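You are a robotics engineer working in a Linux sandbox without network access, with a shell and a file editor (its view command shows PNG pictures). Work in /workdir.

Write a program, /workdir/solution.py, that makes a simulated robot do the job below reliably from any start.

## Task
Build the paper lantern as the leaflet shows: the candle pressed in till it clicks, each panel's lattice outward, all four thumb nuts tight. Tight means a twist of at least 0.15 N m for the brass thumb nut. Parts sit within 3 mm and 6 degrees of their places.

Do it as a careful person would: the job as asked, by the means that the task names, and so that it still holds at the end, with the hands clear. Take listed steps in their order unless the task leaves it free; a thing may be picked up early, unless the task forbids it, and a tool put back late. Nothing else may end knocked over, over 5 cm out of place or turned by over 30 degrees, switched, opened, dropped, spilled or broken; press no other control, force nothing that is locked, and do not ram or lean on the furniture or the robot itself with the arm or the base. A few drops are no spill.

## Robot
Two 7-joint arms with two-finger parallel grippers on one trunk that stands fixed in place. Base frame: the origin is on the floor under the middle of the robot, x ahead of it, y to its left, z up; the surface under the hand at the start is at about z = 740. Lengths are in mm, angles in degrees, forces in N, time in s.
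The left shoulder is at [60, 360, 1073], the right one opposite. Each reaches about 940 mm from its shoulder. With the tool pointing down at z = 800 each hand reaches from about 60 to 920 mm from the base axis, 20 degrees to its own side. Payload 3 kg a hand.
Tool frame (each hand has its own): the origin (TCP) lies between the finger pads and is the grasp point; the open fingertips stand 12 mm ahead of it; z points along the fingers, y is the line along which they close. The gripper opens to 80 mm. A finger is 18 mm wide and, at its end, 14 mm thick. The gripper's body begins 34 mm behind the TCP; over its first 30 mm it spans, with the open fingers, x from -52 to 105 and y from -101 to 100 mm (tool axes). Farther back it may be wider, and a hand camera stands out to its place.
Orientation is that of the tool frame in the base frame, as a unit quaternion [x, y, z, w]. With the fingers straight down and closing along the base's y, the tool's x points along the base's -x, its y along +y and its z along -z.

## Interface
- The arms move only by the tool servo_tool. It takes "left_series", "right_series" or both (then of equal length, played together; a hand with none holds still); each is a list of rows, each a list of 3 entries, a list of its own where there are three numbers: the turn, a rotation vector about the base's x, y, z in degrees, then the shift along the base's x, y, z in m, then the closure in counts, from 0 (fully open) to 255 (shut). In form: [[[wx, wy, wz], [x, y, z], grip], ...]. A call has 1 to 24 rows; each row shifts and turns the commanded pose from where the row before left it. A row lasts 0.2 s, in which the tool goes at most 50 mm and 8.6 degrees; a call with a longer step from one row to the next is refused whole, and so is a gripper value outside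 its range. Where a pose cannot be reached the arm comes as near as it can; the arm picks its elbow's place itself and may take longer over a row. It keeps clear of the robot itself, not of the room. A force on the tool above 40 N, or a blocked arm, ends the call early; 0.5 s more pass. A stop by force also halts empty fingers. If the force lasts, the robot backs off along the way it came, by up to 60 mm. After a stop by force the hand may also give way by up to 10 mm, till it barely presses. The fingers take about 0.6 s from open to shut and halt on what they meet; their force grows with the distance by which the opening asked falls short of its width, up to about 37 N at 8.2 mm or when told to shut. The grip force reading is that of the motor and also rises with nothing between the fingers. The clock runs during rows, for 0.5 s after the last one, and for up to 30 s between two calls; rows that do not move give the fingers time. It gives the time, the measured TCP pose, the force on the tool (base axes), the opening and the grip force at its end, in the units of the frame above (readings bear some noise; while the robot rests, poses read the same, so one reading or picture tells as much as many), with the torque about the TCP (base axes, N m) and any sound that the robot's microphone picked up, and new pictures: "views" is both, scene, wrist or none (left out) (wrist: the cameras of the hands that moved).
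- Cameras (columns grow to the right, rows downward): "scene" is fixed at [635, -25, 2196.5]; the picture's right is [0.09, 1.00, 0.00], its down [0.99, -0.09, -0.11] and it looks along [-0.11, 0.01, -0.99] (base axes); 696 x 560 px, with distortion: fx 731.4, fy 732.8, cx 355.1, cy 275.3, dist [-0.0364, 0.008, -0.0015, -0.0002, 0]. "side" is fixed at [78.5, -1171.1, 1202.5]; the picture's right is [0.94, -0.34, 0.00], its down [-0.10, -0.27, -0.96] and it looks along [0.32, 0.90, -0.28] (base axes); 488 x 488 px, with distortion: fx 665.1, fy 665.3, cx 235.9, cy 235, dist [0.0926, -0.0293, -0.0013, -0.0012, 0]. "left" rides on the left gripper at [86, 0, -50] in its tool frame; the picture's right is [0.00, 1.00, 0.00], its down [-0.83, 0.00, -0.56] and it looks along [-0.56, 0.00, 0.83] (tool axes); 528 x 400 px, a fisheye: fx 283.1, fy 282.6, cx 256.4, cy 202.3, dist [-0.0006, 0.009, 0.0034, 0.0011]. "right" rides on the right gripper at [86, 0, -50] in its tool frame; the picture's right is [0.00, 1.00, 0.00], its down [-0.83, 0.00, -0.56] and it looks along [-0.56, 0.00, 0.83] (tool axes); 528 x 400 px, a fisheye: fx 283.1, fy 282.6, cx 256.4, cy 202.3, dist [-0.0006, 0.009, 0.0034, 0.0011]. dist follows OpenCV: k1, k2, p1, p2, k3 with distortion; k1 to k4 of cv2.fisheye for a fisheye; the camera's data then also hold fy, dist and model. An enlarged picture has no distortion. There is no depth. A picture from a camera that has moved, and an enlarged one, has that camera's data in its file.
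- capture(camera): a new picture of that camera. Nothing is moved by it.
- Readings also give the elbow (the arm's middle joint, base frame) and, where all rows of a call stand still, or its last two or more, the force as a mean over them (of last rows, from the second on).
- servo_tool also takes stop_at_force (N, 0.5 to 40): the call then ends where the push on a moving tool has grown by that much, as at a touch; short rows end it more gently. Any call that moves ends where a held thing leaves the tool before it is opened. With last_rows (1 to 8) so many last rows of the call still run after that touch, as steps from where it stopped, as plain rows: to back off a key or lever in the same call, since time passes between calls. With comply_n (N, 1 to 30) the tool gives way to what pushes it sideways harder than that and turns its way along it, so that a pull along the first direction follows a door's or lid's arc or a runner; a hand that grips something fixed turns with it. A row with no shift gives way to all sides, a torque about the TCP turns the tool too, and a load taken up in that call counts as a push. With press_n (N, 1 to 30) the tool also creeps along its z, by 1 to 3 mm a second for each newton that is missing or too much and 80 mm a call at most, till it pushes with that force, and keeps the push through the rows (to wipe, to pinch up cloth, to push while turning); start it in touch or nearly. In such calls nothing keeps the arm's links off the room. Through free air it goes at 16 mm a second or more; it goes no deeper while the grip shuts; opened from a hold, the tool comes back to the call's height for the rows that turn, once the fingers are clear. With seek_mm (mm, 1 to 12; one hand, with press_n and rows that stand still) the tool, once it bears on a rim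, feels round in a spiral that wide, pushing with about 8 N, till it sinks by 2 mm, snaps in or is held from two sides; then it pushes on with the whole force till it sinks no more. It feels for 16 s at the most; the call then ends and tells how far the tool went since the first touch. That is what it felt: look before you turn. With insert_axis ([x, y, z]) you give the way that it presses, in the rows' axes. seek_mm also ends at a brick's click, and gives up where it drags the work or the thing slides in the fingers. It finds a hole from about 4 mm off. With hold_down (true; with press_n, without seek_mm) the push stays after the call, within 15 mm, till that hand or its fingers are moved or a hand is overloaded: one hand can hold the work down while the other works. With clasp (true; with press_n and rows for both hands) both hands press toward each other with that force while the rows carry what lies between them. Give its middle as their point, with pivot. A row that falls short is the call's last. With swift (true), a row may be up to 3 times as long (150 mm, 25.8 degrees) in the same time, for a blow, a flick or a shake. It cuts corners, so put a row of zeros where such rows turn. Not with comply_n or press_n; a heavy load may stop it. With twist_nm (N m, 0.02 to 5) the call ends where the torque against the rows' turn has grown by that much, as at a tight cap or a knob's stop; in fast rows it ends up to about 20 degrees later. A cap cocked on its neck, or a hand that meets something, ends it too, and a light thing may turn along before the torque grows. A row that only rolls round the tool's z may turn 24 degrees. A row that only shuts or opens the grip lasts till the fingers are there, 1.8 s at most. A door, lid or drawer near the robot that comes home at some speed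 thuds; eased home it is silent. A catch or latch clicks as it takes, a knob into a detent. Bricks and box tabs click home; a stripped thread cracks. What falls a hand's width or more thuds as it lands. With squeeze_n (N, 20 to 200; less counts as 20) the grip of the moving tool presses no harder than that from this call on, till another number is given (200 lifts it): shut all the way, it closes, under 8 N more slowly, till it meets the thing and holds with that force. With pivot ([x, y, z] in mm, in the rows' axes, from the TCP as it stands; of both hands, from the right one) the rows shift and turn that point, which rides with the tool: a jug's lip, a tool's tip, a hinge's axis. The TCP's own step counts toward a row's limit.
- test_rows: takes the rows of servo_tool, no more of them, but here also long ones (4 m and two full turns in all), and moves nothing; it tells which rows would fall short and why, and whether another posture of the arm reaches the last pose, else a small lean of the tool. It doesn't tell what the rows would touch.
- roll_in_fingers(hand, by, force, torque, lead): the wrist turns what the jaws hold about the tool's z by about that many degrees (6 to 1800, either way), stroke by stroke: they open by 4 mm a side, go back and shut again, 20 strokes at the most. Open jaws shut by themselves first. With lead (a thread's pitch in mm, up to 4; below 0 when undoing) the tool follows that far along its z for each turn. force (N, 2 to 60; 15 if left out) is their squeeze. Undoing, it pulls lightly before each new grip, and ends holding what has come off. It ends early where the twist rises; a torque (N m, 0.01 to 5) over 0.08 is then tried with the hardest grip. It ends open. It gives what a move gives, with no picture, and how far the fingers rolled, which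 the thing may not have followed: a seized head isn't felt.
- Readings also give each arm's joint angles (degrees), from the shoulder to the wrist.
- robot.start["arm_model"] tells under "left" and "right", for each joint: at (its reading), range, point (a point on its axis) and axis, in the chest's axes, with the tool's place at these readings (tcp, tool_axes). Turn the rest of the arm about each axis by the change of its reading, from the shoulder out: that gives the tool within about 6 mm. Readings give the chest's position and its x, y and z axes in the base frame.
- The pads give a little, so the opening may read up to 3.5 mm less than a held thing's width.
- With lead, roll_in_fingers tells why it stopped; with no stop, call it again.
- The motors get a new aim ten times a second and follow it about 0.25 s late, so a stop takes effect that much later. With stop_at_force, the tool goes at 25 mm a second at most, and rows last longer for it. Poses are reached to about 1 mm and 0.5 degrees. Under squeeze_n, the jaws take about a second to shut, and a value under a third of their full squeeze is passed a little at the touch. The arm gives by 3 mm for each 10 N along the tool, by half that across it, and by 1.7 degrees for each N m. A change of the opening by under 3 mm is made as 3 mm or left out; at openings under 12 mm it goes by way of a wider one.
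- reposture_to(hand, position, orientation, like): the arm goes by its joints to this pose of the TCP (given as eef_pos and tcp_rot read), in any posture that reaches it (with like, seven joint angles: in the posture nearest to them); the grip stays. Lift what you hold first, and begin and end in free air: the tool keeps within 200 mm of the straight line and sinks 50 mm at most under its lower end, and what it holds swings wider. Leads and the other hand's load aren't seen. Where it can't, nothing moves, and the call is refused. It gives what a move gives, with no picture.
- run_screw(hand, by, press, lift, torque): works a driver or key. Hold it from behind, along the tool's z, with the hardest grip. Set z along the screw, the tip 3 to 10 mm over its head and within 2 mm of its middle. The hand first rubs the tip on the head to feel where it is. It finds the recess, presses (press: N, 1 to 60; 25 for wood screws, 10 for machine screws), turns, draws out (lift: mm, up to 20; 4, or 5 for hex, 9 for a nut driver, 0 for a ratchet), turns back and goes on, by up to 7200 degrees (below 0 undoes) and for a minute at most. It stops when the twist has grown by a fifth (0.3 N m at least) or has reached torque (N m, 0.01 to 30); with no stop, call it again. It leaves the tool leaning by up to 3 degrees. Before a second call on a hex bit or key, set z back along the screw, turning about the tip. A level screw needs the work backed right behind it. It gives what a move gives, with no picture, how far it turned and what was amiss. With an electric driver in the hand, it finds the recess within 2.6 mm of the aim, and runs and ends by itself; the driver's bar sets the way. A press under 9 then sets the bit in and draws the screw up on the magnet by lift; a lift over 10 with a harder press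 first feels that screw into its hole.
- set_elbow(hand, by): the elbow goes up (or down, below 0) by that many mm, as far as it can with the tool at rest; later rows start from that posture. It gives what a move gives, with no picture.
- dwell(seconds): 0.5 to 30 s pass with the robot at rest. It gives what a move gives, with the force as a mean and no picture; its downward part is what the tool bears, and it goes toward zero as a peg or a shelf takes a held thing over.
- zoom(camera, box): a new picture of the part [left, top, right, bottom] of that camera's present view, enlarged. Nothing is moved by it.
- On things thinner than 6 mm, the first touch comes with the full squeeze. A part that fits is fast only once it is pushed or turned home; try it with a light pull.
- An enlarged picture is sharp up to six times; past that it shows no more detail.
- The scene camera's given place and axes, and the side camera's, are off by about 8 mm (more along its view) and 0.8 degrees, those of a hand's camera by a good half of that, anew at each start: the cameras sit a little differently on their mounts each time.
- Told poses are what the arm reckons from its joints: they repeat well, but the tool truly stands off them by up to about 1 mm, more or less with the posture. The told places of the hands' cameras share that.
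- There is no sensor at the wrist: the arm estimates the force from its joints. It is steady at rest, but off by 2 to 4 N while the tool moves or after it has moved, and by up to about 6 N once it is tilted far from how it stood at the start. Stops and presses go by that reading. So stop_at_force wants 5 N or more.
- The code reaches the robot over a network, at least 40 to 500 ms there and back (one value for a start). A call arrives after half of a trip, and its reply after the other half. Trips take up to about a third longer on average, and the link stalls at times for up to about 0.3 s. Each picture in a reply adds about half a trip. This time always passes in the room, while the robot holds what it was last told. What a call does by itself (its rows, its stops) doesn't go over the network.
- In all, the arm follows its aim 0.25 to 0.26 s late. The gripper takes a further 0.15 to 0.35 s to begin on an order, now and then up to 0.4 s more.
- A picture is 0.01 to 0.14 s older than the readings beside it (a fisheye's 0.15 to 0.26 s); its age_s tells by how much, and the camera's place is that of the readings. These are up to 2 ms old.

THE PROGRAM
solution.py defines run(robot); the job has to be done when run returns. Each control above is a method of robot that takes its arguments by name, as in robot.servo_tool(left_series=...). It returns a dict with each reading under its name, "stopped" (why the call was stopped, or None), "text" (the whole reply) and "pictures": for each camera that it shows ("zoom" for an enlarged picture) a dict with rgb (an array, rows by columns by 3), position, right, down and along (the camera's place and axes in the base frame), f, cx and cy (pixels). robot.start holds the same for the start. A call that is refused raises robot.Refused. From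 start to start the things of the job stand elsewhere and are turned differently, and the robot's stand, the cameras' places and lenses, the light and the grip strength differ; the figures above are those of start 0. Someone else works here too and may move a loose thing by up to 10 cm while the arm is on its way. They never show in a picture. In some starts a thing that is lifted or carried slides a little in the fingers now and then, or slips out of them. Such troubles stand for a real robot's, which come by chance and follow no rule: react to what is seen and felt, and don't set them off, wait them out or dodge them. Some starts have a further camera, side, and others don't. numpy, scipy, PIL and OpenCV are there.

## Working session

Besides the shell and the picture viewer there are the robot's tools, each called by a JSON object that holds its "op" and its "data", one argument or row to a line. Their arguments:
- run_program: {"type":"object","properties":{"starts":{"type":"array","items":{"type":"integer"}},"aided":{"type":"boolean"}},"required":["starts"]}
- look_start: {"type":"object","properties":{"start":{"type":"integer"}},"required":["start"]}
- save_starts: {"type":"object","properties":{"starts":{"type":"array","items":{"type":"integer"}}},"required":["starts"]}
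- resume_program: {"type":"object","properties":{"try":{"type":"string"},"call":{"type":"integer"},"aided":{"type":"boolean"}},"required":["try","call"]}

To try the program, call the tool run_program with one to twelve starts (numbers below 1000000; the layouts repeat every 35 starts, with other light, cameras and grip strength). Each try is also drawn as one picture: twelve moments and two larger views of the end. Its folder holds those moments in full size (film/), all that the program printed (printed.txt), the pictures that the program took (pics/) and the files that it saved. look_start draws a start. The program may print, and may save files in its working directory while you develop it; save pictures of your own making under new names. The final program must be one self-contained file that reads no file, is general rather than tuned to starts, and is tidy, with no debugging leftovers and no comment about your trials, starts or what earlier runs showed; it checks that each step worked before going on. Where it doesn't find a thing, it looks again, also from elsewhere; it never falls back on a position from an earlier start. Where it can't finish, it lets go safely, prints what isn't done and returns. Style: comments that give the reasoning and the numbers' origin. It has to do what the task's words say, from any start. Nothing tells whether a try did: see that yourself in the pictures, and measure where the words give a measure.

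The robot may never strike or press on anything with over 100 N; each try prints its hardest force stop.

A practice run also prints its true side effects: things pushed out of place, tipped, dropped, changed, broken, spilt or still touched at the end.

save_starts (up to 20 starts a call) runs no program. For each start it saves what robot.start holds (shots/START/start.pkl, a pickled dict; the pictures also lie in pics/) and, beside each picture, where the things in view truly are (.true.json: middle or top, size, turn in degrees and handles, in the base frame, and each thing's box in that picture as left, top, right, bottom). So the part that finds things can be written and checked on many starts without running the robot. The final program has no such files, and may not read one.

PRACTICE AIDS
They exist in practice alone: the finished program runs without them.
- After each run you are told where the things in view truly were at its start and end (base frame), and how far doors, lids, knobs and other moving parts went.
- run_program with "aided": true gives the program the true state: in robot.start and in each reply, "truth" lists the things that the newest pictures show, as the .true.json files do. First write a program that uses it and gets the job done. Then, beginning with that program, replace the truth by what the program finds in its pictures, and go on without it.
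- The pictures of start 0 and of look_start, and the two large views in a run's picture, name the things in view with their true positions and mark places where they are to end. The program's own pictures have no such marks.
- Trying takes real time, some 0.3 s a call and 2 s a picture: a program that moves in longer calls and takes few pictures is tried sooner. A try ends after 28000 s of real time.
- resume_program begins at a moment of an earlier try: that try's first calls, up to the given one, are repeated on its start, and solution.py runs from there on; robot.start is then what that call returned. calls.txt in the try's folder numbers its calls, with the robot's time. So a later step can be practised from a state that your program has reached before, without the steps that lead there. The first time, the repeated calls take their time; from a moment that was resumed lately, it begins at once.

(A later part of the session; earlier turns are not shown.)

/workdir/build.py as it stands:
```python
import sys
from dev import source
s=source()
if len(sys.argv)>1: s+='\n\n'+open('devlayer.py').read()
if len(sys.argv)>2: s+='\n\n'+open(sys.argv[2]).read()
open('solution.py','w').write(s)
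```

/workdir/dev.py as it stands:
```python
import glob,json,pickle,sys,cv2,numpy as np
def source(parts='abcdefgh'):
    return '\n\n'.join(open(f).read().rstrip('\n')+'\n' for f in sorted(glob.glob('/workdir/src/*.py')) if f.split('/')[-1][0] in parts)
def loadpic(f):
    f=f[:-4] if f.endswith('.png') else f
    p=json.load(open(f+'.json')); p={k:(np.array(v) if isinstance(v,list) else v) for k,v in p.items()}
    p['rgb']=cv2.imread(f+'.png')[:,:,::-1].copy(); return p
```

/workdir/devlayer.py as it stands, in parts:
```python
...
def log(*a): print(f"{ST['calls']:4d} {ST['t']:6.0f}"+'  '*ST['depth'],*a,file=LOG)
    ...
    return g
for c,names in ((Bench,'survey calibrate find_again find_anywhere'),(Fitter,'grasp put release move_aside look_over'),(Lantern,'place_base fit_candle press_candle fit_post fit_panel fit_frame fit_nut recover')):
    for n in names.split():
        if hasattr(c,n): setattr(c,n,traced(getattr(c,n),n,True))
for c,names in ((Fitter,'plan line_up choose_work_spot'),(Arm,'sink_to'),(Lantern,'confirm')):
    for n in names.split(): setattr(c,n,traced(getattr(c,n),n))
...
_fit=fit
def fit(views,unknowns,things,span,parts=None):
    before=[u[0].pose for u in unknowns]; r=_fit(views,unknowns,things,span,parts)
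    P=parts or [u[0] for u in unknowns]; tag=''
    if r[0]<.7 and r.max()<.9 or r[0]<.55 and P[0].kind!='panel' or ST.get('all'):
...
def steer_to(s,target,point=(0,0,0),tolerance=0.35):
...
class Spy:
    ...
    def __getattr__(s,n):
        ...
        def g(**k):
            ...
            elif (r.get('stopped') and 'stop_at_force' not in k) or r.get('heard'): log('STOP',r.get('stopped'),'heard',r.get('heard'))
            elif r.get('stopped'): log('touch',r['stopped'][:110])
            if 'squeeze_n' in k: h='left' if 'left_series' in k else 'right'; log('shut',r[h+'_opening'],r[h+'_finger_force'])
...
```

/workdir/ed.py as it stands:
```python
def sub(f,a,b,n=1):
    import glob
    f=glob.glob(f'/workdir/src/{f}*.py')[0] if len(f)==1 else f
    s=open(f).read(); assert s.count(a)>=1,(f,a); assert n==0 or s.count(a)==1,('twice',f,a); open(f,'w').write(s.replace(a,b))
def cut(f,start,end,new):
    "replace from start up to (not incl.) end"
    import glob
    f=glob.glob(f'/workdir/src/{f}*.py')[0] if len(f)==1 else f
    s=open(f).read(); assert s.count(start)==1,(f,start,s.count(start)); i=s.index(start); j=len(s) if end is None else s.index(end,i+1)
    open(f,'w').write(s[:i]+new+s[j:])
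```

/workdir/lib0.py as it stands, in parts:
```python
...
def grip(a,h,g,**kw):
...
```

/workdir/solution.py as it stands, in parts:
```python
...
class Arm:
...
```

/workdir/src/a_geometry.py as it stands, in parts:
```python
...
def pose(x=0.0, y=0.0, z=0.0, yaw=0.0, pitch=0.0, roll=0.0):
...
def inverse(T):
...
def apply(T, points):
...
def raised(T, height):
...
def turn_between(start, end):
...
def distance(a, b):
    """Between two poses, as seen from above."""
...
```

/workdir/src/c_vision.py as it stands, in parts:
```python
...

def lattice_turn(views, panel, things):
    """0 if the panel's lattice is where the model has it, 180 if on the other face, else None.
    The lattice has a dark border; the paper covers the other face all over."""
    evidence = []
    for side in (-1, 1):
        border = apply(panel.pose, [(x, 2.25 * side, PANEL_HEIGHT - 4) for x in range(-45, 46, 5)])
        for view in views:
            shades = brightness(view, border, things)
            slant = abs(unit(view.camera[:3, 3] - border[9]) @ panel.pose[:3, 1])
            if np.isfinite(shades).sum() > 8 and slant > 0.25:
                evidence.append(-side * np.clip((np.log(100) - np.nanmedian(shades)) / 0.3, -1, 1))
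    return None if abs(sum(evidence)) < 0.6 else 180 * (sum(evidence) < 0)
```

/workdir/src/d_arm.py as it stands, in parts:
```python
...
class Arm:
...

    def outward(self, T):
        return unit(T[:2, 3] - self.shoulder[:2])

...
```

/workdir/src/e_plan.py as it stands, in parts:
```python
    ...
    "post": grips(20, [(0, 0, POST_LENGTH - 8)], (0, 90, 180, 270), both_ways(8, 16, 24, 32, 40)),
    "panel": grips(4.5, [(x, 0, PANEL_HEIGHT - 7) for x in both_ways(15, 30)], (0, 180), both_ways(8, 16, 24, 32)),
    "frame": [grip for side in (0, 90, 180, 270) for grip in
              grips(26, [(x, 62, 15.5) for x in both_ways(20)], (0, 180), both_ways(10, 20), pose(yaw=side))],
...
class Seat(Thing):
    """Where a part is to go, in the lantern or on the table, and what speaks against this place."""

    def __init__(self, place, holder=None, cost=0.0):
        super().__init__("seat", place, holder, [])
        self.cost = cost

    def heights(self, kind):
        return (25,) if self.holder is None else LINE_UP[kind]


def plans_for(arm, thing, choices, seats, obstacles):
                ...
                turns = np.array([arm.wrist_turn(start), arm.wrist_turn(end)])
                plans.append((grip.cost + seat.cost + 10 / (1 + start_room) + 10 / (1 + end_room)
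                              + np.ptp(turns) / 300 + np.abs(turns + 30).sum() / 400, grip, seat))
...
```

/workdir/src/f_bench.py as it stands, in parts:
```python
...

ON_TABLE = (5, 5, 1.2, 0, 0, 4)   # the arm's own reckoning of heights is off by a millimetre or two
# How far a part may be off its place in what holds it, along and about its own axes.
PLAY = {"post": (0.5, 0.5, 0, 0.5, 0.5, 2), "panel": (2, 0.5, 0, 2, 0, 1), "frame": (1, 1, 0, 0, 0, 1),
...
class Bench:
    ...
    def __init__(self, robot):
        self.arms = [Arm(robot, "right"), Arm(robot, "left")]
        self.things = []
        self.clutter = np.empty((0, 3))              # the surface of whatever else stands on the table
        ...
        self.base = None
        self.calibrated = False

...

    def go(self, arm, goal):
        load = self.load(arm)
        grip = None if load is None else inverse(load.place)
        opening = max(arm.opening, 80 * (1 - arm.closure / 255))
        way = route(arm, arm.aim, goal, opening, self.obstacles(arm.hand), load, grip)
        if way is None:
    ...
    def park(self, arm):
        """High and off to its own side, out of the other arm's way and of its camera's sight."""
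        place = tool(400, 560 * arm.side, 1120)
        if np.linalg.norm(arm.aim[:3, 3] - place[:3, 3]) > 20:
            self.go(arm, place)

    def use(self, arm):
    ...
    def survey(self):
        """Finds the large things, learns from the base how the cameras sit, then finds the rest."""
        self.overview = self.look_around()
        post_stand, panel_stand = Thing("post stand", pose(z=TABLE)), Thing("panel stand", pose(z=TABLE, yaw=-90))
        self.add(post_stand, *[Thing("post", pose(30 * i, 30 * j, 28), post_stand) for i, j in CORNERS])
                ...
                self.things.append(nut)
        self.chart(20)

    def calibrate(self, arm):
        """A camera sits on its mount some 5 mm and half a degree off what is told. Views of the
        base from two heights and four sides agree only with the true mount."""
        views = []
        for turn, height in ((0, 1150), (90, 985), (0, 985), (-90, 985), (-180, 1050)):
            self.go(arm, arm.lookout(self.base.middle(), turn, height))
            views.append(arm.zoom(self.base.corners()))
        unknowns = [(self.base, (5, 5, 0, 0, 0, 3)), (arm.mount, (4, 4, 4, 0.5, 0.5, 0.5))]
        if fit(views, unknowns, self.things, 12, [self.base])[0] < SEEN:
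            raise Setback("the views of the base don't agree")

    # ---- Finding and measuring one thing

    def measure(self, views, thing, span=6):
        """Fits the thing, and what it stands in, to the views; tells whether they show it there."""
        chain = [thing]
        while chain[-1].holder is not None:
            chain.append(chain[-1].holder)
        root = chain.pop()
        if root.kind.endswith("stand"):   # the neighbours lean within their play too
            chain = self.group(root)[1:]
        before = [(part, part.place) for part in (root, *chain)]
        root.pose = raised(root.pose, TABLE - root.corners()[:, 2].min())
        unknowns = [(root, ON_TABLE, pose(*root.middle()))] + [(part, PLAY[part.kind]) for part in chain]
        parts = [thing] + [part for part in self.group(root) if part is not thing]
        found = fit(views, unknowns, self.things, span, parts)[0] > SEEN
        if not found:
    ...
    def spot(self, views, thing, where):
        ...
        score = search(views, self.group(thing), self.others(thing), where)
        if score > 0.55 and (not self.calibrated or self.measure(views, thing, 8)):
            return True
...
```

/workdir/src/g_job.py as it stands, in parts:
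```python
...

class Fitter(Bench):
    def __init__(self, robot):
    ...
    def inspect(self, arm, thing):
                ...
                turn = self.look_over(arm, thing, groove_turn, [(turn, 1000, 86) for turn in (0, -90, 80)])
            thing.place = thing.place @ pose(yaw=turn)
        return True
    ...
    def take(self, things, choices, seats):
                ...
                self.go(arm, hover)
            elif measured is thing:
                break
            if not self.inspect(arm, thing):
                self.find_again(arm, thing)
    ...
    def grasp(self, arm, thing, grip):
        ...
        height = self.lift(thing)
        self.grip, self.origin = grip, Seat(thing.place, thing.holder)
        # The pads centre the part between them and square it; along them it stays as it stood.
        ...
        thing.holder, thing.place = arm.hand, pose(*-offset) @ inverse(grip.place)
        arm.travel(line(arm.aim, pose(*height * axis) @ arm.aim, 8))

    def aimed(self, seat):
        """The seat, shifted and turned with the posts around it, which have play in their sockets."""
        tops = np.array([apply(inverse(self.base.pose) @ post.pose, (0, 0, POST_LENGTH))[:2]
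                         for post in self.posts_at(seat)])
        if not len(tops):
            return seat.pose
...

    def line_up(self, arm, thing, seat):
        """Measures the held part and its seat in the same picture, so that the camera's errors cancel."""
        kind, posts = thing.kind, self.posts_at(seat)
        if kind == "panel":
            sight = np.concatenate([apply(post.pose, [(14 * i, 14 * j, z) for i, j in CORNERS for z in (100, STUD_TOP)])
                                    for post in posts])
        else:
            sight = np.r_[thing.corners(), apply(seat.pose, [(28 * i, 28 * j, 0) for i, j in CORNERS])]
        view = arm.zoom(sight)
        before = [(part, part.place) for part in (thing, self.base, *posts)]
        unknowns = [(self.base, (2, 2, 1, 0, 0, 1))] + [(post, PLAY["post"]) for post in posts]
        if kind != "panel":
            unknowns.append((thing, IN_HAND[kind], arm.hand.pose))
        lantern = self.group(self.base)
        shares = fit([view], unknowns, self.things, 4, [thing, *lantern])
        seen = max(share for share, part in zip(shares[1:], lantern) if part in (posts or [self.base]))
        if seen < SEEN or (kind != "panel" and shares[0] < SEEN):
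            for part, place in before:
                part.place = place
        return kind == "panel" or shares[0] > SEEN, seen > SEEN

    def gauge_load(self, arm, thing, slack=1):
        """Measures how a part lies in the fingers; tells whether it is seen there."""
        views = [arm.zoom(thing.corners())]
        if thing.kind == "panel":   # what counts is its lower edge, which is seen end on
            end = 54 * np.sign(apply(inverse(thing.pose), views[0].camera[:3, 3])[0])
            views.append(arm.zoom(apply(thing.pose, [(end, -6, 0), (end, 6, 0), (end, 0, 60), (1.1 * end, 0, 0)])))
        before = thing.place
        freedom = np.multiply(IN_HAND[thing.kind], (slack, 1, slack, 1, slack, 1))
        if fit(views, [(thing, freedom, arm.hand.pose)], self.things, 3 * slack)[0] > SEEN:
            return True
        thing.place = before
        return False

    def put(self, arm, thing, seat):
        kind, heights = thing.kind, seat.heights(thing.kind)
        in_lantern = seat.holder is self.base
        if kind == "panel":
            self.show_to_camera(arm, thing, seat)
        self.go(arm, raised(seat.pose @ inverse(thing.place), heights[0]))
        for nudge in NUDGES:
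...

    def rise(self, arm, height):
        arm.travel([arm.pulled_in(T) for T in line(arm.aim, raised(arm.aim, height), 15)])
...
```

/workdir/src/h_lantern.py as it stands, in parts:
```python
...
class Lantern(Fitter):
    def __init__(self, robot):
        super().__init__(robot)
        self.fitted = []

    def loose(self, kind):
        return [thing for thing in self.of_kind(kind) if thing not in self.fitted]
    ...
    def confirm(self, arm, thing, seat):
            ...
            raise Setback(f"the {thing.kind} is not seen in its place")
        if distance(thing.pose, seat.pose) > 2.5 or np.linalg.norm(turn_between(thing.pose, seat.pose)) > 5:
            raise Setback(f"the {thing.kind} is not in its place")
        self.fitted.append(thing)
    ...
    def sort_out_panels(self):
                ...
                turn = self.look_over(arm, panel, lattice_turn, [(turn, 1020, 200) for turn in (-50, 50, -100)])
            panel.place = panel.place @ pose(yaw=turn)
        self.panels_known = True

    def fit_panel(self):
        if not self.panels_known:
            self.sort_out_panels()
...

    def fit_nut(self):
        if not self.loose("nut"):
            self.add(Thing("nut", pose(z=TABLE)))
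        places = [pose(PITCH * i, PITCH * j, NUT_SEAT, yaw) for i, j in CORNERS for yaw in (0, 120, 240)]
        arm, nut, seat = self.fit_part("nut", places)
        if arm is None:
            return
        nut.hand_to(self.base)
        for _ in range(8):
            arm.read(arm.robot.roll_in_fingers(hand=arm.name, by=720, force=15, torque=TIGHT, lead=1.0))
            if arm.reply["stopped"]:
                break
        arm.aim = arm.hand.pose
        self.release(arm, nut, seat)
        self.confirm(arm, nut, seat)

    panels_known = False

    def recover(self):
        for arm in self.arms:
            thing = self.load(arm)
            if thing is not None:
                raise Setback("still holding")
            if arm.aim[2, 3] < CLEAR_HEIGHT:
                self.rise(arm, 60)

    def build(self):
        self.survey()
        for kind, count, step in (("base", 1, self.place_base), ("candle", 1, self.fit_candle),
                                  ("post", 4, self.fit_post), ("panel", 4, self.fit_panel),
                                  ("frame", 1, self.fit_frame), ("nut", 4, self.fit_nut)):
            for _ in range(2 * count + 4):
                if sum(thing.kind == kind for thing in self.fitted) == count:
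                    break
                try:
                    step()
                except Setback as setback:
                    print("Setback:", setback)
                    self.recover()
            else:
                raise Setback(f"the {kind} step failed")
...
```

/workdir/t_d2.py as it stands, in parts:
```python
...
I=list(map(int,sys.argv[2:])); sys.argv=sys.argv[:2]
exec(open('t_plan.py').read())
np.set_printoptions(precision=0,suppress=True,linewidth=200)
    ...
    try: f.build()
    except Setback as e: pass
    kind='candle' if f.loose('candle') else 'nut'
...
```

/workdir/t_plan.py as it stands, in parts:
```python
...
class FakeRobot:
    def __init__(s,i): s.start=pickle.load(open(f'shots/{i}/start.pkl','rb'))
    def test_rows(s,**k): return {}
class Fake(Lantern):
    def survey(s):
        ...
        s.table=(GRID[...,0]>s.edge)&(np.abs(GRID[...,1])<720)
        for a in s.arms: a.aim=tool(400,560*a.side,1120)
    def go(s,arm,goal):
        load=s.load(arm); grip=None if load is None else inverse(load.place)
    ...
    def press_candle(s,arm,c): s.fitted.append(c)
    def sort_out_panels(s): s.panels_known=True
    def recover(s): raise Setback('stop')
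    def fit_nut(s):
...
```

```bash
cd /workdir; python3 - <<'E'
from ed import *
sub('f','''ON_TABLE = (5, 5, 1.2, 0, 0, 4)   # the arm's own reckoning of heights is off by a millimetre or two
''','''ON_TABLE = (5, 5, 0.4, 0, 0, 4)   # a single picture tells heights less well than the arm does
''')
cut('f','    def calibrate(self, arm):','    # ---- Finding and measuring','''    def calibrate(self, arm):
        """A camera sits on its mount some 5 mm and half a degree off what is told. Views of its
        own fingertips, and of the base from four sides, agree only with the true mount."""
        views = []
        arm.open_to(20)
        for turn, height in ((0, 1150), (90, 985), (0, 985), (-90, 985), (-180, 1050)):
            self.go(arm, arm.lookout(self.base.middle(), turn, height))
            if not views:
                tips = Thing("fingertips", arm.hand.pose, solids=fingertips(arm.opening))
                views.append(arm.zoom(tips.corners(), 20))
                tips.pose, views[0].screens = views[0].tool, []
            views.append(arm.zoom(self.base.corners()))
        self.base.settle()
        unknowns = [(self.base, (5, 5, 0, 0, 0, 3)), (arm.mount, (4, 4, 4, 0.5, 0.5, 0.5))]
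        before = arm.mount.pose
        if fit(views, unknowns, self.things, 12, [self.base, tips])[0] < SEEN:
            arm.mount.pose = before
            raise Setback("the views of the base don't agree")

''')
cut('f','        before = [(part, part.place) for part in (root, *chain)]','        parts = [thing] + [part','''        before = [(part, part.place) for part in (root, *chain)]
        for part in (root, *chain):
            part.settle()
        unknowns = [(root, ON_TABLE, pose(*root.middle()))] + [(part, PLAY[part.kind]) for part in chain]
''')
sub('f','if score > 0.55 and','if score > 0.45 and')
cut('c','def lattice_turn',None,'''def lattice_turn(views, panel, things):
    """0 if the panel's lattice is where the model has it, 180 if on the other face, else None.
    The lattice has a border of dark wood; the paper covers the other face all over."""
    evidence = 0.0
    for side in (-1, 1):
        border = apply(panel.pose, [(x, 2.25 * side, PANEL_HEIGHT - 4) for x in range(-45, 46, 5)])
        for view in views:
            shown = np.isfinite(brightness(view, border, things))
            if shown.sum() > 8 and abs(unit(view.camera[:3, 3] - border[9]) @ panel.pose[:3, 1]) > 0.25:
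                red, green, _ = np.median(view.colours(view.project(border[shown])[None])[0], axis=0) + 4
                # Paper in deep shade is dark too, but not reddish.
                evidence -= side * np.clip(min(np.log(110 / green) / 0.3, (np.log(red / green) - 0.1) / 0.08), -1, 1)
    return None if abs(evidence) < 0.6 else 180 * (evidence < 0)
''')
E
grep -n "lattice\|sort_out" runs/022_start0/log.txt | head; sed -n '/lattice_turn/,$p' runs/022_start0/log.txt | cut -c1-200 | head -70; cat runs/022_start0/calls.txt | sed -n '1,40p' | cut -c1-100
```

```text
161: 197    376   lattice_turn  panel(644.2 224.9 747.7|-99.7 0.0 2.2)  => 0
162: 197    376   lattice_turn  panel(683.7 218.1 747.7|-99.7 0.0 -1.7)  => 0
163: 197    376   lattice_turn  panel(723.0 211.3 747.7|-99.7 -0.0 2.0)  => 0
164: 197    376   lattice_turn  panel(762.5 204.5 747.7|-99.6 0.0 -1.8)  => 0
 197    376   lattice_turn  panel(644.2 224.9 747.7|-99.7 0.0 2.2)  => 0
 197    376   lattice_turn  panel(683.7 218.1 747.7|-99.7 0.0 -1.7)  => 0
 197    376   lattice_turn  panel(723.0 211.3 747.7|-99.7 -0.0 2.0)  => 0
 197    376   lattice_turn  panel(762.5 204.5 747.7|-99.6 0.0 -1.8)  => 0
 198    376   plan     => left panel(644.2 224.9 747.7|-99.7 0.0 2.2) grip(0.0 0.0 122.0|180.0 0.0 180.0)c0.0 seat(435.0 27.9 769.5|-131.5 0.0 0.0)
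 201    385   fit 1 panel:0.86 panel stand:1.00 panel:0.95 panel:0.81 | panel stand(-0.5 -0.6 -0.4|-0.0 0.0 0.0) panel(0.1 -0.9 -0.3|-0.1 -0.0 -0.4) panel(-0.2 -0.6 -0.4|-0.1 0.0 -0.3) panel(-0.3 -0.6
 201    385   > grasp  left panel(643.3 224.9 747.6|-99.8 0.0 1.8) grip(0.0 0.0 122.0|180.0 0.0 180.0)c0.0
 202    387     steer 1 miss [0.09 0.33 0.17] lag [2.01 1.7  2.08] q7 -107.4 -87 stretch 502
 204    391     shut 4.5 36.7
 205    392   > put  left panel(643.9 224.9 771.8|-99.9 0.2 1.9) seat(435.0 27.9 769.5|-131.5 0.0 0.0)
 208    396     fit 2 panel:0.77 | panel(0.4 0.2 -0.1|0.0 0.0 -0.1) 
 210    399     fit 1 panel:1.00 base:0.74 post:1.00 post:0.62 post:0.90 post:0.86 candle:1.00 | base(-2.0 0.8 0.8|0.3 0.0 0.0) post(-1.6 0.5 0.9|-1.0 0.4 -0.1) post(-1.8 -2.2 0.9|0.6 -0.1 -0.6) 
 210    399     line_up  left panel(433.1 26.5 926.1|-131.5 0.3 -0.0) seat(433.8 29.6 770.3|-131.2 0.0 0.0) => True True
 213    404     steer 3 miss [-0.28 -0.13  0.3 ] lag [1.67 2.14 2.38] q7 -80.7 -90 stretch 451
 214    405     sink_to left (434.8 30.4 1026.6|48.6 0.0 179.9) 6 => 0.59
 215    405     fit 1 panel:0.94 base:0.76 post:1.00 post:0.44 post:0.98 post:0.90 candle:1.00 | base(0.1 -0.2 -0.1|0.0 0.0 0.0) post(0.1 -0.2 -0.1|-0.0 -0.1 -0.0) post(0.0 0.0 -0.1|0.1 -0.0 -0.0) 
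 215    405     line_up  left panel(434.7 31.0 905.3|-131.5 0.3 -0.0) seat(433.7 29.4 770.2|-131.2 0.0 0.0) => True True
 217    408     steer 2 miss [-0.28 -0.14  0.56] lag [1.73 2.03 2.22] q7 -82.7 -90 stretch 442
 219    416     touch stopped in row 4 (left hand): the force on the tool changed by as much as was asked; the commanded pose now li
 219    416     sink_to left (434.8 30.4 888.5|48.6 0.0 179.9) 6 => 3.42
 219    416   put => (434.8 30.4 892.5|48.6 0.0 179.9)
 219    416   > release  left panel(435.6 30.1 769.6|-131.5 0.2 0.0) seat(433.7 29.4 770.2|-131.2 0.0 0.0)
 222    419   fit 1 panel:1.00 base:0.51 post:0.92 post:0.98 post:0.82 candle:0.91 | base(0.2 0.1 0.1|0.0 0.0 0.0) panel(-0.1 0.2 0.1|0.0 0.0 0.2) 
 222    419   confirm  left panel(435.4 30.2 770.1|-131.4 0.0 0.2) seat(433.9 29.3 770.1|-131.1 0.0 0.0) => None
 222    419 > fit_panel 
 223    419   plan     => left panel(762.0 205.1 747.6|-99.6 0.0 -1.8) grip(15.0 0.0 122.0|-0.0 8.0 180.0)c1.6 seat(518.6 35.1 770.1|138.9 0.0 0.0)
 227    431   fit 1 panel:0.99 panel stand:1.00 panel:0.83 panel:0.90 | panel stand(0.3 -0.2 0.4|-0.1 0.0 0.0) panel(0.3 -0.3 0.4|-0.1 0.0 0.4) panel(0.5 -0.2 0.4|-0.2 -0.0 0.4) panel(0.4 -0.5 0.4|-0.
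 227    431   > grasp  left panel(761.5 204.8 748.4|-99.8 0.0 -1.8) grip(15.0 0.0 122.0|-0.0 8.0 180.0)c1.6
 230    436     steer 3 miss [-0.1  -0.19  0.4 ] lag [0.95 0.21 0.09] q7 71.8 94 stretch 646
 232    439     shut 4.5 36.9
 233    440   > put  left panel(761.3 206.0 772.8|-100.1 0.1 -2.0) seat(518.6 35.1 770.1|138.9 0.0 0.0)
 236    446     fit 2 panel:1.00 | panel(1.2 -0.3 -0.3|-0.0 -0.3 0.1) 
 238    449     fit 1 panel:0.90 base:0.50 post:0.91 post:0.96 post:0.90 panel:1.00 candle:0.98 | base(-1.4 -0.3 1.3|-0.1 0.0 0.0) post(1.3 -0.2 1.3|-0.9 0.2 -0.2) post(0.2 -0.5 1.3|-1.2 -0.1 0.3) 
 238    449     line_up  left panel(517.4 35.6 929.3|138.8 -0.2 -0.1) seat(517.4 35.7 771.3|138.8 0.0 0.0) => True True
 242    455     steer 4 miss [ 0.23 -0.08 -0.34] lag [ 0.92  0.09 -0.26] q7 -20.3 -6 stretch 463
 243    457     sink_to left (507.1 46.3 1027.9|138.7 8.3 179.9) 6 => -0.36
 244    457     fit 1 panel:0.98 base:0.58 post:1.00 post:0.96 post:0.88 panel:1.00 candle:0.98 | base(0.1 0.2 0.4|0.0 0.0 0.0) post(-0.2 -0.2 0.4|-0.0 0.1 -0.0) post(-0.3 0.7 0.4|0.4 0.1 0.3) 
 244    457     line_up  left panel(518.1 37.4 905.5|138.8 -0.2 -0.1) seat(517.5 35.9 771.7|138.8 0.0 0.0) => True True
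 249    463     steer 5 miss [-0.02  0.19  0.47] lag [0.46 0.13 0.23] q7 -19.2 -6 stretch 455
 250    465     touch stopped in row 3 (left hand): the force on the tool changed by as much as was asked; the commanded pose now li
 250    465     sink_to left (507.2 46.4 890.2|138.7 8.3 179.9) 6 => 132.26
 252    466     fit 1 panel:0.95 base:0.49 post:0.99 post:0.92 post:0.90 panel:1.00 candle:0.98 | base(0.1 -0.3 0.2|-0.0 0.0 0.0) post(-0.4 0.3 0.2|0.6 0.2 0.0) post(0.4 0.5 0.2|-0.2 -0.0 0.2) 
 252    466     line_up  left panel(517.6 36.8 930.1|138.8 -0.2 -0.1) seat(517.4 35.5 771.9|138.8 0.0 0.0) => True True
 258    474     steer 6 miss [0.1  0.24 0.42] lag [ 0.06 -0.27  0.06] q7 -20.9 -6 stretch 462
 259    476     sink_to left (507.0 46.1 1028.5|138.7 8.3 179.9) 6 => -0.07
 260    476     fit 1 panel:1.00 base:0.54 post:0.99 post:0.93 post:0.88 panel:1.00 candle:0.98 | base(0.1 -0.1 0.3|0.0 0.0 0.0) post(-0.2 0.1 0.3|0.0 0.1 -0.0) post(0.3 0.3 0.3|-0.6 -0.0 0.1) 
 260    476     line_up  left panel(518.2 36.7 906.7|138.3 0.1 0.3) seat(517.3 35.4 772.3|138.8 0.0 0.0) => True True
 266    484     steer 6 miss [ 0.2  -0.41 -0.44] lag [ 0.13 -0.71 -0.76] q7 -20.0 -6 stretch 454
 267    485     touch stopped in row 3 (left hand): the force on the tool changed by as much as was asked; the commanded pose now li
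 267    485     sink_to left (506.9 46.0 890.8|138.7 8.3 179.9) 6 => 131.79
 269    487     fit 1 panel:0.90 base:0.58 post:0.97 post:0.93 post:0.89 panel:1.00 candle:1.00 | base(0.1 0.4 -0.4|-0.0 0.0 0.0) post(-0.6 -0.2 -0.4|-2.0 -0.7 0.1) post(-0.5 0.2 -0.4|0.4 0.0 0.1) 
 269    487     line_up  left panel(517.3 36.5 931.1|138.3 0.1 0.3) seat(517.7 35.5 771.9|138.8 0.0 0.0) => True True
 273    492     steer 4 miss [ 0.11  0.01 -0.26] lag [-0.07 -0.02 -0.34] q7 -19.9 -6 stretch 463
 274    494     sink_to left (507.2 46.2 1028.4|138.7 8.3 179.9) 6 => -0.11
 275    494     fit 1 panel:1.00 base:0.58 post:0.99 post:0.93 post:0.92 panel:1.00 candle:0.98 | base(-0.4 0.3 0.5|-0.0 0.0 0.0) post(0.7 -0.3 0.5|1.3 -0.1 -0.1) post(-0.4 -0.3 0.5|0.8 0.1 0.2) 
 275    494     line_up  left panel(518.4 37.4 906.6|138.8 -0.2 -0.1) seat(517.6 36.0 772.4|138.8 0.0 0.0) => True True
 276    496     steer 1 miss [-0.06  0.24  1.26] lag [-0.12  0.03  0.1 ] q7 -17.9 -6 stretch 454
 277    497     touch stopped in row 3 (left hand): the force on the tool changed by as much as was asked; the commanded pose now li
 277    497     sink_to left (506.8 46.7 890.9|138.7 8.3 179.9) 6 => 131.28
 279    499     fit 1 panel:0.96 base:0.61 post:0.95 post:0.90 post:0.90 panel:1.00 candle:0.95 | base(-0.7 0.2 1.3|0.2 0.0 0.0) post(0.8 -0.1 1.3|0.7 -0.1 -0.0) post(0.1 -0.8 1.3|2.0 -0.0 0.4) 
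 279    499     line_up  left panel(517.7 37.1 931.1|138.8 -0.2 -0.1) seat(517.0 36.8 773.7|139.0 0.0 0.0) => True True
 280    501     steer 1 miss [-0.14  0.06  0.81] lag [0.16 0.55 0.03] q7 -19.8 -6 stretch 463
 281    503     sink_to left (507.5 46.1 1030.2|138.7 8.3 179.9) 6 => 1.02
 282    503     fit 1 panel:0.96 base:0.59 post:0.95 post:0.87 post:0.93 panel:1.00 candle:0.93 | base(-0.1 -0.1 -0.2|0.0 0.0 0.0) post(-0.0 0.1 -0.2|0.0 -0.2 0.0) post(0.3 0.4 -0.2|-3.1 -0.1 -0.1) 
 282    503     line_up  left panel(519.8 36.2 909.1|138.8 0.4 0.0) seat(516.9 36.7 773.5|139.0 0.0 0.0) => True True
 286    508     steer 4 miss [-0.21 -0.13 -0.43] lag [-0.09  0.25 -0.66] q7 -18.6 -6 stretch 454
 287    510     touch stopped in row 3 (left hand): the force on the tool changed by as much as was asked; the commanded pose now li
 287    510     sink_to left (507.8 45.7 892.0|138.7 8.3 179.9) 6 => 130.59
 289    512     fit 1 panel:0.94 base:0.65 post:0.97 post:0.82 post:0.91 panel:1.00 candle:0.98 | base(1.2 -0.5 -1.5|-0.0 0.0 0.0) post(-0.9 0.1 -1.5|-0.2 0.4 0.0) post(0.1 1.1 -1.5|0.2 -0.0 -0.2) 
 289    512     line_up  left panel(518.7 36.6 932.5|138.8 0.4 0.0) seat(517.5 35.5 772.0|139.0 0.0 0.0) => True True
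1 3.3 s servo_tool
2 5.5 s servo_tool
3 5.7 s capture
4 8.4 s servo_tool
5 8.8 s capture
6 13.2 s servo_tool
7 16.4 s servo_tool
8 16.7 s capture
9 19.5 s servo_tool
10 19.7 s capture
11 32.6 s servo_tool
12 32.9 s zoom
13 36.5 s servo_tool
14 36.7 s zoom
15 40.2 s servo_tool
16 40.5 s zoom
17 44.0 s servo_tool
18 44.3 s zoom
19 47.8 s servo_tool
20 48.0 s zoom
21 54.2 s servo_tool
22 56.2 s servo_tool
23 60.3 s servo_tool
24 60.5 s zoom
25 64.1 s servo_tool
26 64.4 s zoom
27 67.9 s servo_tool
28 68.2 s zoom
29 71.7 s servo_tool
30 72.0 s zoom
31 75.5 s servo_tool
32 75.8 s zoom
33 93.1 s servo_tool
34 94.7 s servo_tool
35 95.0 s test_rows
36 96.3 s servo_tool
37 101.6 s servo_tool
38 101.9 s zoom
39 105.7 s servo_tool
40 106.8 s servo_tool
```

```bash
cd /workdir; python3 - <<'E'
from ed import *
sub('d','''    def outward(self, T):''','''    def roll(self, by, torque):
        """Turns a nut along its thread of 1 mm; gives how far, and whether that torque stopped it.
        The fingers end open."""
        self.read(self.robot.roll_in_fingers(hand=self.name, by=by, force=15, torque=torque, lead=np.sign(by)))
        self.aim, self.closure = self.hand.pose, int(255 * (1 - self.opening / 80))
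        return self.reply["fingers rolled"], "torque" in (self.reply["stopped"] or "")

    def outward(self, T):''')
sub('d','lead=np.sign(by)))','lead=by / abs(by)))')
sub('e','''    "panel": grips(4.5, [(x, 0, PANEL_HEIGHT - 7) for x in both_ways(15, 30)], (0, 180), both_ways(8, 16, 24, 32)),
''','''    # The camera has to look past the panel's end, to see its lower corner.
    "panel": [grip for grip in grips(4.5, [(x, 0, PANEL_HEIGHT - 7) for x in both_ways(15, 30)], (0, 180),
                                     both_ways(8, 16, 24, 32)) if abs((grip.place @ MOUNT)[0, 3]) > 70],
''')
sub('e','''        return (25,) if self.holder is None else LINE_UP[kind]
''','''        return LINE_UP[kind] if self.in_lantern else (25,)
''')
sub('e','''        self.cost = cost

    def heights''','''        self.cost = cost
        self.in_lantern = holder is not None and holder.kind == "base"

    def heights''')
sub('e','''in the lantern or on the table, and''','''in the lantern, a stand or on the table, and''')
sub('e','10 / (1 + start_room) + 10 / (1 + end_room)','5 / (1 + start_room) + 5 / (1 + end_room)')
sub('f','''    def go(self, arm, goal):
        load = self.load(arm)
''','''    def go(self, arm, goal):
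        if np.linalg.norm(goal[:3, 3] - arm.aim[:3, 3]) < 6 and np.linalg.norm(turn_between(goal, arm.aim)) < 4:
            return
        load = self.load(arm)
''')
sub('f','''        place = tool(400, 560 * arm.side, 1120)
        if np.linalg.norm(arm.aim[:3, 3] - place[:3, 3]) > 20:
            self.go(arm, place)
''','''        self.go(arm, tool(400, 560 * arm.side, 1120))
''')
sub('g','thing.place = thing.place @ pose(yaw=turn)','thing.turn_round(turn)')
sub('g','self.grip, self.origin = grip, Seat(thing.place, thing.holder)','self.grip, self.origin = grip, Seat(thing.home if thing.holder else thing.place, thing.holder)')
sub('g','''        arm.travel(line(arm.aim, pose(*height * axis) @ arm.aim, 8))
''','''        gripped_at = arm.aim
        arm.travel(line(gripped_at, pose(*height * axis) @ gripped_at, 8))
        if kind != "panel" and not self.gauge_load(arm, thing):
            arm.move(gripped_at, 5, stop_at_force=6)
            self.release(arm, thing, self.origin)
            raise Setback(f"the {kind} did not lie in the fingers as it should")
''')
cut('g','    def line_up(self, arm, thing, seat):','    def rise(self, arm, height):','''    def line_up(self, arm, thing, seat):
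        """Measures the held part and its seat in the same picture, so that the camera's errors
        cancel; tells for each of the two whether it is seen. A panel has been gauged before."""
        kind, holder, posts = thing.kind, seat.holder, self.posts_at(seat)
        if kind == "panel" and posts:
            sight = np.concatenate([apply(post.pose, [(14 * i, 14 * j, z) for i, j in CORNERS for z in (100, STUD_TOP)])
                                    for post in posts])
        else:
            sight = np.r_[thing.corners(), apply(seat.pose, [(28 * i, 28 * j, 0) for i, j in CORNERS])]
        view = arm.zoom(sight)
        before = [(part, part.place) for part in (thing, holder, *posts)]
        for part in (holder, *posts):
            part.settle()
        unknowns = [(holder, (2, 2, 0.4, 0, 0, 1))] + [(post, PLAY["post"]) for post in posts]
        if kind != "panel":
            unknowns.append((thing, IN_HAND[kind], arm.hand.pose))
        parts = [thing, *self.group(holder)]
        shares = dict(zip(parts, fit([view], unknowns, self.things, 4, parts)))
        held, there = shares[thing] > SEEN, max(shares[part] for part in posts or [holder]) > SEEN
        if not (held and there):
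            for part, place in before:
                part.place = place
        return held, there

    def gauge_load(self, arm, thing):
        """Measures how a part lies in the fingers, where it may have slid; tells whether it is seen."""
        views = [arm.zoom(thing.corners())]
        if thing.kind == "panel":   # what counts is its lower edge, which is seen end on
            end = 54 * np.sign(apply(inverse(thing.pose), views[0].camera[:3, 3])[0])
            views.append(arm.zoom(apply(thing.pose, [(end, -6, 0), (end, 6, 0), (end, 0, 60), (1.1 * end, 0, 0)])))
        start, best = thing.place, (SEEN, None)
        for slack in (1, 4):
            freedom = np.multiply(IN_HAND[thing.kind], (slack, 1, slack, 1, slack, 1))
            share = fit(views, [(thing, freedom, arm.hand.pose)], self.things, 3 * slack)[0]
            if share > best[0]:
                best = share + 0.05, thing.place
            thing.place = start
            if share > 0.85:
                break
        thing.place = start if best[1] is None else best[1]
        return best[1] is not None

    def show_to_camera(self, arm, thing, seat):
        """A dark panel shows well against the bare table only, so it is gauged there on its way."""
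        over, obstacles = raised(seat.pose @ inverse(thing.place), 185), self.obstacles(thing)
        seen = apply(thing.place, [(x, y, z) for x in (-60, 60) for y in (-12, 12) for z in (0, 40, 80)])
        seen = seen[seen[:, 0] > seen[:, 0].mean()]   # the camera's end of it

        def merit(T):
            origin = (T @ MOUNT)[:3, 3]
            rays = unit(apply(T, seen) - origin)
            spots = origin + rays * ((TABLE - origin[2]) / rays[:, 2:])
            cells = np.clip((spots[:, :2] - GRID[0, 0]) / CELL, 0, np.array(GRID.shape[:2]) - 1).astype(int)
            bare = self.table[tuple(cells.T)] & (cast(origin, rays, self.others(thing))[0] == GREEN)
            clear = arm.reaches(T) and min(room(arm, T, arm.opening, obstacles),
                                           load_room(thing, T @ thing.place, obstacles)) > 15
            return bare.mean() + 2 * clear - (distance(T, over) + distance(T, arm.aim)) / 4000

        self.go(arm, max((pose(x, y) @ over for x in range(-180, 181, 60) for y in range(-180, 181, 60)), key=merit))
        if not self.gauge_load(arm, thing):
            raise Setback("the panel is not seen in the fingers")

    def lower(self, arm, thing, seat, nudge):
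        """One go at setting the held part into its seat; tells whether it is in."""
        kind, heights = thing.kind, seat.heights(thing.kind)
        if kind == "panel":
            self.show_to_camera(arm, thing, seat)
        target = seat.pose @ inverse(thing.place)
        self.go(arm, raised(target, heights[0]))
        for height in heights:
            if height != heights[0] and arm.sink_to(raised(target, height), 6) > 3:
                break
            if seat.holder is not None:
                held, there = self.line_up(arm, thing, seat)
                if not (held and there):
                    arm.travel(line(arm.aim, raised(arm.aim, heights[0] - height), 8))
                    if not there:
                        self.find_again(arm, seat.holder)
                    elif kind != "panel" and not self.gauge_load(arm, thing):
                        raise Setback(f"the {kind} is not seen in the fingers")
                    return False
            target = self.aimed(seat) @ pose(*nudge) @ inverse(thing.place)
            arm.steer_to(raised(target, height), thing.place[:3, 3], 0.35 if seat.holder else 3)
        else:
            left = arm.sink_to(raised(target, -5), 6) - 5
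            if seat.in_lantern and kind != "nut" and 4 < left < heights[-1] - 9:   # it has entered, but rubs
                left = arm.sink_to(raised(target, -5), 10) - 5
            if arm.reply["stopped"] and left < (NEARLY_HOME[kind] if seat.in_lantern else 6) and self.holds(arm):
                return True
        self.check_hold(arm)
        arm.travel(line(arm.aim, raised(arm.aim, target[2, 3] + heights[0] - arm.hand.pose[2, 3]), 8))
        return False

    def holds(self, arm):
        return arm.opening > self.grip.width - 3.5

    def check_hold(self, arm):
        thing = self.load(arm)
        if thing is not None and not self.holds(arm):
            self.things.remove(thing)
            raise Lost(f"the {thing.kind} has slipped from the fingers")

    def put(self, arm, thing, seat):
        """Sets the held part into its seat, or else back where it came from."""
        for goal in (seat, self.origin):
            for nudge in NUDGES:
                try:
                    done = self.lower(arm, thing, goal, nudge)
                except Lost:
                    raise
                except Setback as setback:
                    self.check_hold(arm)
                    print("Setback:", setback)
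                    self.rise_clear(arm)
                    continue
                if done and goal is seat:
                    return
                if done:
                    self.release(arm, thing, goal)
                    raise Setback(f"the {thing.kind} doesn't go into its place")
        raise GiveUp(f"the {thing.kind} goes neither into its place nor back")

    def release(self, arm, thing, seat):
        thing.holder, thing.place, thing.home = seat.holder, seat.place, seat.place
        arm.open_to(self.grip.opening)
        self.rise(arm, HOVER[thing.kind])

    def rise_clear(self, arm):
        """Straight up, till the hand and what it holds are over everything."""
        load = self.load(arm)
        lowest = arm.aim[2, 3] - 35 if load is None else load.corners()[:, 2].min()
        if lowest < CLEAR_HEIGHT - 5:
            self.rise(arm, CLEAR_HEIGHT - lowest)

''')
sub('g','''class Fitter(Bench):''','''class Lost(Setback):
    """A part has left the fingers."""


class GiveUp(Exception):
    """The job cannot be finished."""


class Fitter(Bench):''')
sub('g','''        tops = np.array([apply(inverse(self.base.pose) @ post.pose, (0, 0, POST_LENGTH))[:2]
                         for post in self.posts_at(seat)])
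''','''        tops = np.array([apply(post.place, (0, 0, POST_LENGTH))[:2] for post in self.posts_at(seat)])
''')
sub('g','''            elif measured is thing:
                break
''','''            elif measured is thing:
                break
''')
sub('h','''        if distance(thing.pose, seat.pose) > 2.5 or np.linalg.norm(turn_between(thing.pose, seat.pose)) > 5:
''','''        if distance(thing.pose, seat.pose) > 2.5 or np.linalg.norm(turn_between(thing.pose, seat.pose)) > 5:
''')
sub('h','''        self.fitted = []
''','''        self.fitted = []
        self.panels_sorted = False
''')
sub('h','panel.place = panel.place @ pose(yaw=turn)','panel.turn_round(turn)')
sub('h','self.panels_known = True','self.panels_sorted = True')
sub('h','if not self.panels_known:','if not self.panels_sorted:')
cut('h','    def fit_nut(self):',None,'''    def fit_nut(self):
        if not self.loose("nut"):
            self.add(Thing("nut", pose(z=TABLE)))
        places = [pose(PITCH * i, PITCH * j, NUT_SEAT, yaw) for i, j in CORNERS for yaw in (0, 120, 240)]
        arm, nut, seat = self.fit_part("nut", places)
        if arm is None:
            return
        nut.holder, nut.place, nut.home = seat.holder, seat.place, seat.place
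        try:
            self.tighten(arm, nut, seat)
        finally:
            self.release(arm, nut, seat)
        self.confirm(arm, nut, seat)

    def tighten(self, arm, nut, seat):
        """The nut stands six turns over the frame. The first two catch the thread; the fingers then
        go down to where it will end."""
        low = (seat.pose @ self.grip.place)[2, 3] + 2
        total = 0
        for _ in range(7):
            rolled, tight = arm.roll(720, TIGHT)
            total += rolled
            if tight and rolled < 90:   # a fresh grip doesn't turn it any further
                break
            if arm.hand.pose[2, 3] > low + 1.5:
                arm.sink_to(pose(z=low), 6)
        else:
            raise Setback("the nut doesn't get tight")
        if total < 4 * 360:
            raise Setback("the nut got tight too soon")

    def build(self):
        self.attempt(self.survey, lambda: self.surveyed, 3)
        for kind, count, step in (("base", 1, self.place_base), ("candle", 1, self.fit_candle),
                                  ("post", 4, self.fit_post), ("panel", 4, self.fit_panel),
                                  ("frame", 1, self.fit_frame), ("nut", 4, self.fit_nut)):
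            self.attempt(step, lambda: self.count(kind) == count, 2 * count + 4)

    def count(self, kind):
        return sum(thing.kind == kind for thing in self.fitted)

    def attempt(self, step, done, tries):
        for _ in range(tries):
            try:
                step()
            except Lost as setback:
                raise GiveUp(setback)
            except (Setback, self.robot.Refused) as setback:
                print("Setback:", setback)
                for arm in self.arms:
                    try:
                        self.check_hold(arm)
                    except Lost as lost:
                        raise GiveUp(lost)
                    if self.load(arm):
                        raise GiveUp("still holding")
                    self.rise_clear(arm)
            if done():
                return
        raise GiveUp("a step failed again and again")

    def leave(self):
        """Sets down what is still held, and takes the hands away."""
        for arm in self.arms:
            try:
                self.rise_clear(arm)
                self.park(arm)
            except (Setback, self.robot.Refused) as setback:
                print("Setback:", setback)

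    def report(self):
        missing = [f"{count - self.count(kind)} of {count} {kind}" for kind, count in
                   (("candle", 1), ("post", 4), ("panel", 4), ("frame", 1), ("nut", 4)) if self.count(kind) < count]
        print("Not fitted: " + ", ".join(missing) if missing else "The lantern is built.")


def run(robot):
    lantern = Lantern(robot)
    try:
        lantern.build()
    except (GiveUp, Setback, robot.Refused) as reason:
        print("Giving up:", reason)
    lantern.leave()
    lantern.report()
''')
sub('f','''        self.arms = [Arm(robot, "right"), Arm(robot, "left")]
''','''        self.robot = robot
        self.arms = [Arm(robot, "right"), Arm(robot, "left")]
''')
sub('f','self.calibrated = False','self.calibrated = self.surveyed = False')
sub('f','''        self.overview = self.look_around()
''','''        self.things, self.table[:] = [], True
        self.overview = self.look_around()
''')
sub('f','''        self.chart(20)
''','''        self.chart(20)
        self.surveyed = True
''')
sub('devlayer.py',"(Fitter,'grasp put release move_aside look_over')","(Fitter,'grasp put lower release move_aside look_over')")
sub('devlayer.py',"(Fitter,'plan line_up choose_work_spot')","(Fitter,'plan line_up gauge_load choose_work_spot')")
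sub('devlayer.py',"fit_nut recover","fit_nut tighten")
sub('devlayer.py',"elif r.get('stopped'): log('touch',r['stopped'][:110])","elif r.get('stopped'): h='left' if 'left_series' in k else 'right'; log('touch',r['stopped'][:18],'' if 'changed by as much' in r['stopped'] else r['stopped'],'F',r[h+'_ft_force'],'T',r[h+'_ft_torque'],'o',r[h+'_opening'])")
sub('devlayer.py',"    r=_fit(views,unknowns,things,span,parts)\n" if 0 else "before=[u[0].pose for u in unknowns]; r=","before=[u[0].pose for u in unknowns]; r=")
sub('t_plan.py','s.panels_known=True','s.panels_sorted=True')
sub('t_plan.py',"    def test_rows(s,**k): return {}","    def test_rows(s,**k): return {}\n    class Refused(Exception): pass")
sub('t_plan.py',"        for a in s.arms: a.aim=tool(400,560*a.side,1120)","        for a in s.arms: a.aim=tool(400,560*a.side,1120)\n        s.surveyed=True")
sub('t_plan.py',"    def recover(s): raise Setback('stop')","    def rise_clear(s,arm): raise GiveUp('stop')")
sub('t_plan.py',"except Setback as e:","except (Setback,GiveUp) as e:")
sub('t_d2.py',"except Setback as e:","except (Setback,GiveUp) as e:")
E
grep -o '"fingers[^,]*,\|fingers rolled[^;]*' runs/02[01]*/printed.txt runs/019*/printed.txt 2>/dev/null | head -5; (python3 t_plan.py 330 $(seq 0 17) > /tmp/p1.txt 2>&1 &) ; python3 t_plan.py 330 $(seq 18 34) > /tmp/p2.txt 2>&1; sleep 20; cat /tmp/p1.txt /tmp/p2.txt
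```

```text
runs/019_start0/printed.txt:fingers rolled', 'strokes', 'pictures']
runs/019_start0/printed.txt:fingers rolled', 'strokes', 'pictures']
runs/019_start0/printed.txt:fingers rolled', 'strokes', 'pictures']
runs/019_start0/printed.txt:fingers rolled', 'strokes', 'pictures']
0  l:base*[480,-10,top830] candle/45 p p p p P P P P l:frame n n n n 23s
1  l:base*[460,55,top830] candle/45 p p p p P P P P l:frame n n n n*/10 n 20s
2  l:base*[450,-10,top830] candle/45 p p p p P P P P l:frame n n n n 17s
3  l:base*[450,50,top830] n* candle/45 p p p p panel P P P l:frame n n n n*/42 n 22s
4  l:base*[500,75,top830] candle/45 p p p p P P P P l:frame n n n n 21s
5  base*[515,-40,top830] candle/45 p p p p panel P P P l:frame n n n*/20 n l:n*/30 l:n 18s
6  base*[455,-10,top830] candle/45 l:p p l:p p P panel P P l:frame n n n n 21s
7  l:base*[505,45,top830] candle/45 p p p p/8 P P P P l:frame n n n n 20s
8  l:base*[450,155,top830] candle/45 l:p p l:p p P P P P l:frame n n n*/10 n n*/10 n 24s
9  l:base*[475,45,top830] candle* candle/45 l:p p l:p p P P P P l:frame n l:n n n*/30 n 19s
10  l:base*[450,-25,top895] l:candle* candle/45 p p p p panel P P P l:frame n n n n 22s
11  l:base*[455,-70,top830] candle* candle/45 p p p p panel P panel P l:frame n n n n 23s
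12  base*[455,-95,top830] candle*/15ends candle/45 p p p p panel panel panel panel l:frame n n n n 24s
13  base*[450,-145,top830] candle/45 p p p p P P panel P l:frame n n n n*/10 n 20s
14  l:base*[505,100,top830] candle*/15ends candle/45 p p p p P P P P l:frame n n n n*/20 n 19s
15  base*[470,-115,top830] n* candle/45 p p p p panel P panel P l:frame n n n n*/10 n 23s
Setback: no grip takes the nut to its place
16  l:base*/10[450,10,top895] l:candle* l:candle/45 p p p p P P P P l:frame n n l:n(r1.6) FAIL 14s
17  l:n* l:n* l:base*[470,100,top830] candle/45 l:p p p p P P P P l:frame n n l:n n 39s
18  l:base*[455,-145,top830] n* candle*/30 candle/45 p p p p/8 P P P P l:frame l:n l:n l:n n*/10 n 29s
19  base*/10[570,-25,top830] l:n* candle/45 p p p p P P P P l:frame l:n n n n(r2.2) 27s
20  base*[510,-95,top830] candle/45 p p p p/8 P P P P/24 l:frame n n n n*/20 n 15s
21  l:base*[470,60,top830] candle* candle/45 p p p p P P P P l:frame n n n n 20s
22  l:base*[465,-40,top830] n* candle* candle/45 p p p p panel P panel P l:frame n n n n 32s
23  l:base*[445,160,top830] candle/45 p p p/8 p/8 P P P P l:frame n n n n 20s
24  base*[485,25,top830] l:candle/45 p p p p panel P P P l:frame n n n n 18s
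Setback: no grip takes the candle to its place
25  l:base*[455,85,top830] FAIL 2s
26  n* base*[440,-40,top830] candle* candle/45 l:p p l:p p P P P P l:frame n n n n 30s
27  l:base*[470,85,top830] l:n* l:candle/45 p p p/8 p/16 P P P P l:frame n n n n 30s
Setback: no grip takes the nut to its place
28  l:base*[550,-45,top830] candle* candle/45 p p p p P P P P l:frame n n n*/20 n FAIL 17s
29  base*[450,-150,top830] l:candle*/15 l:candle/45 p l:p l:p p P P P P l:frame l:n n l:n n 27s
30  l:base*[450,0,top830] n* candle/45 p p p p panel P P P l:frame l:n n n n 37s
31  l:base*[455,-150,top830] candle*ends candle/45 p p/8 p/16 p/24 P P P P l:frame n l:n l:n n*/42 n 18s
32  candle* base*[540,-35,top830] candle/45 p p p p P P P P/16 l:frame n n n n*/10 n 19s
33  base*[465,-120,top830] candle* candle/45 p p p p P P P P l:frame n n n n*/10 n 22s
34  l:base*[500,100,top830] l:candle* l:candle/45 p/8 p/16 p/24 p/40 P P P P l:frame n n n*/10 n l:n*/10 l:n 24s
```

```bash
cd /workdir; python3 build.py dev; python3 -m pyflakes solution.py 2>/dev/null | head
```

```text
(no output)
```

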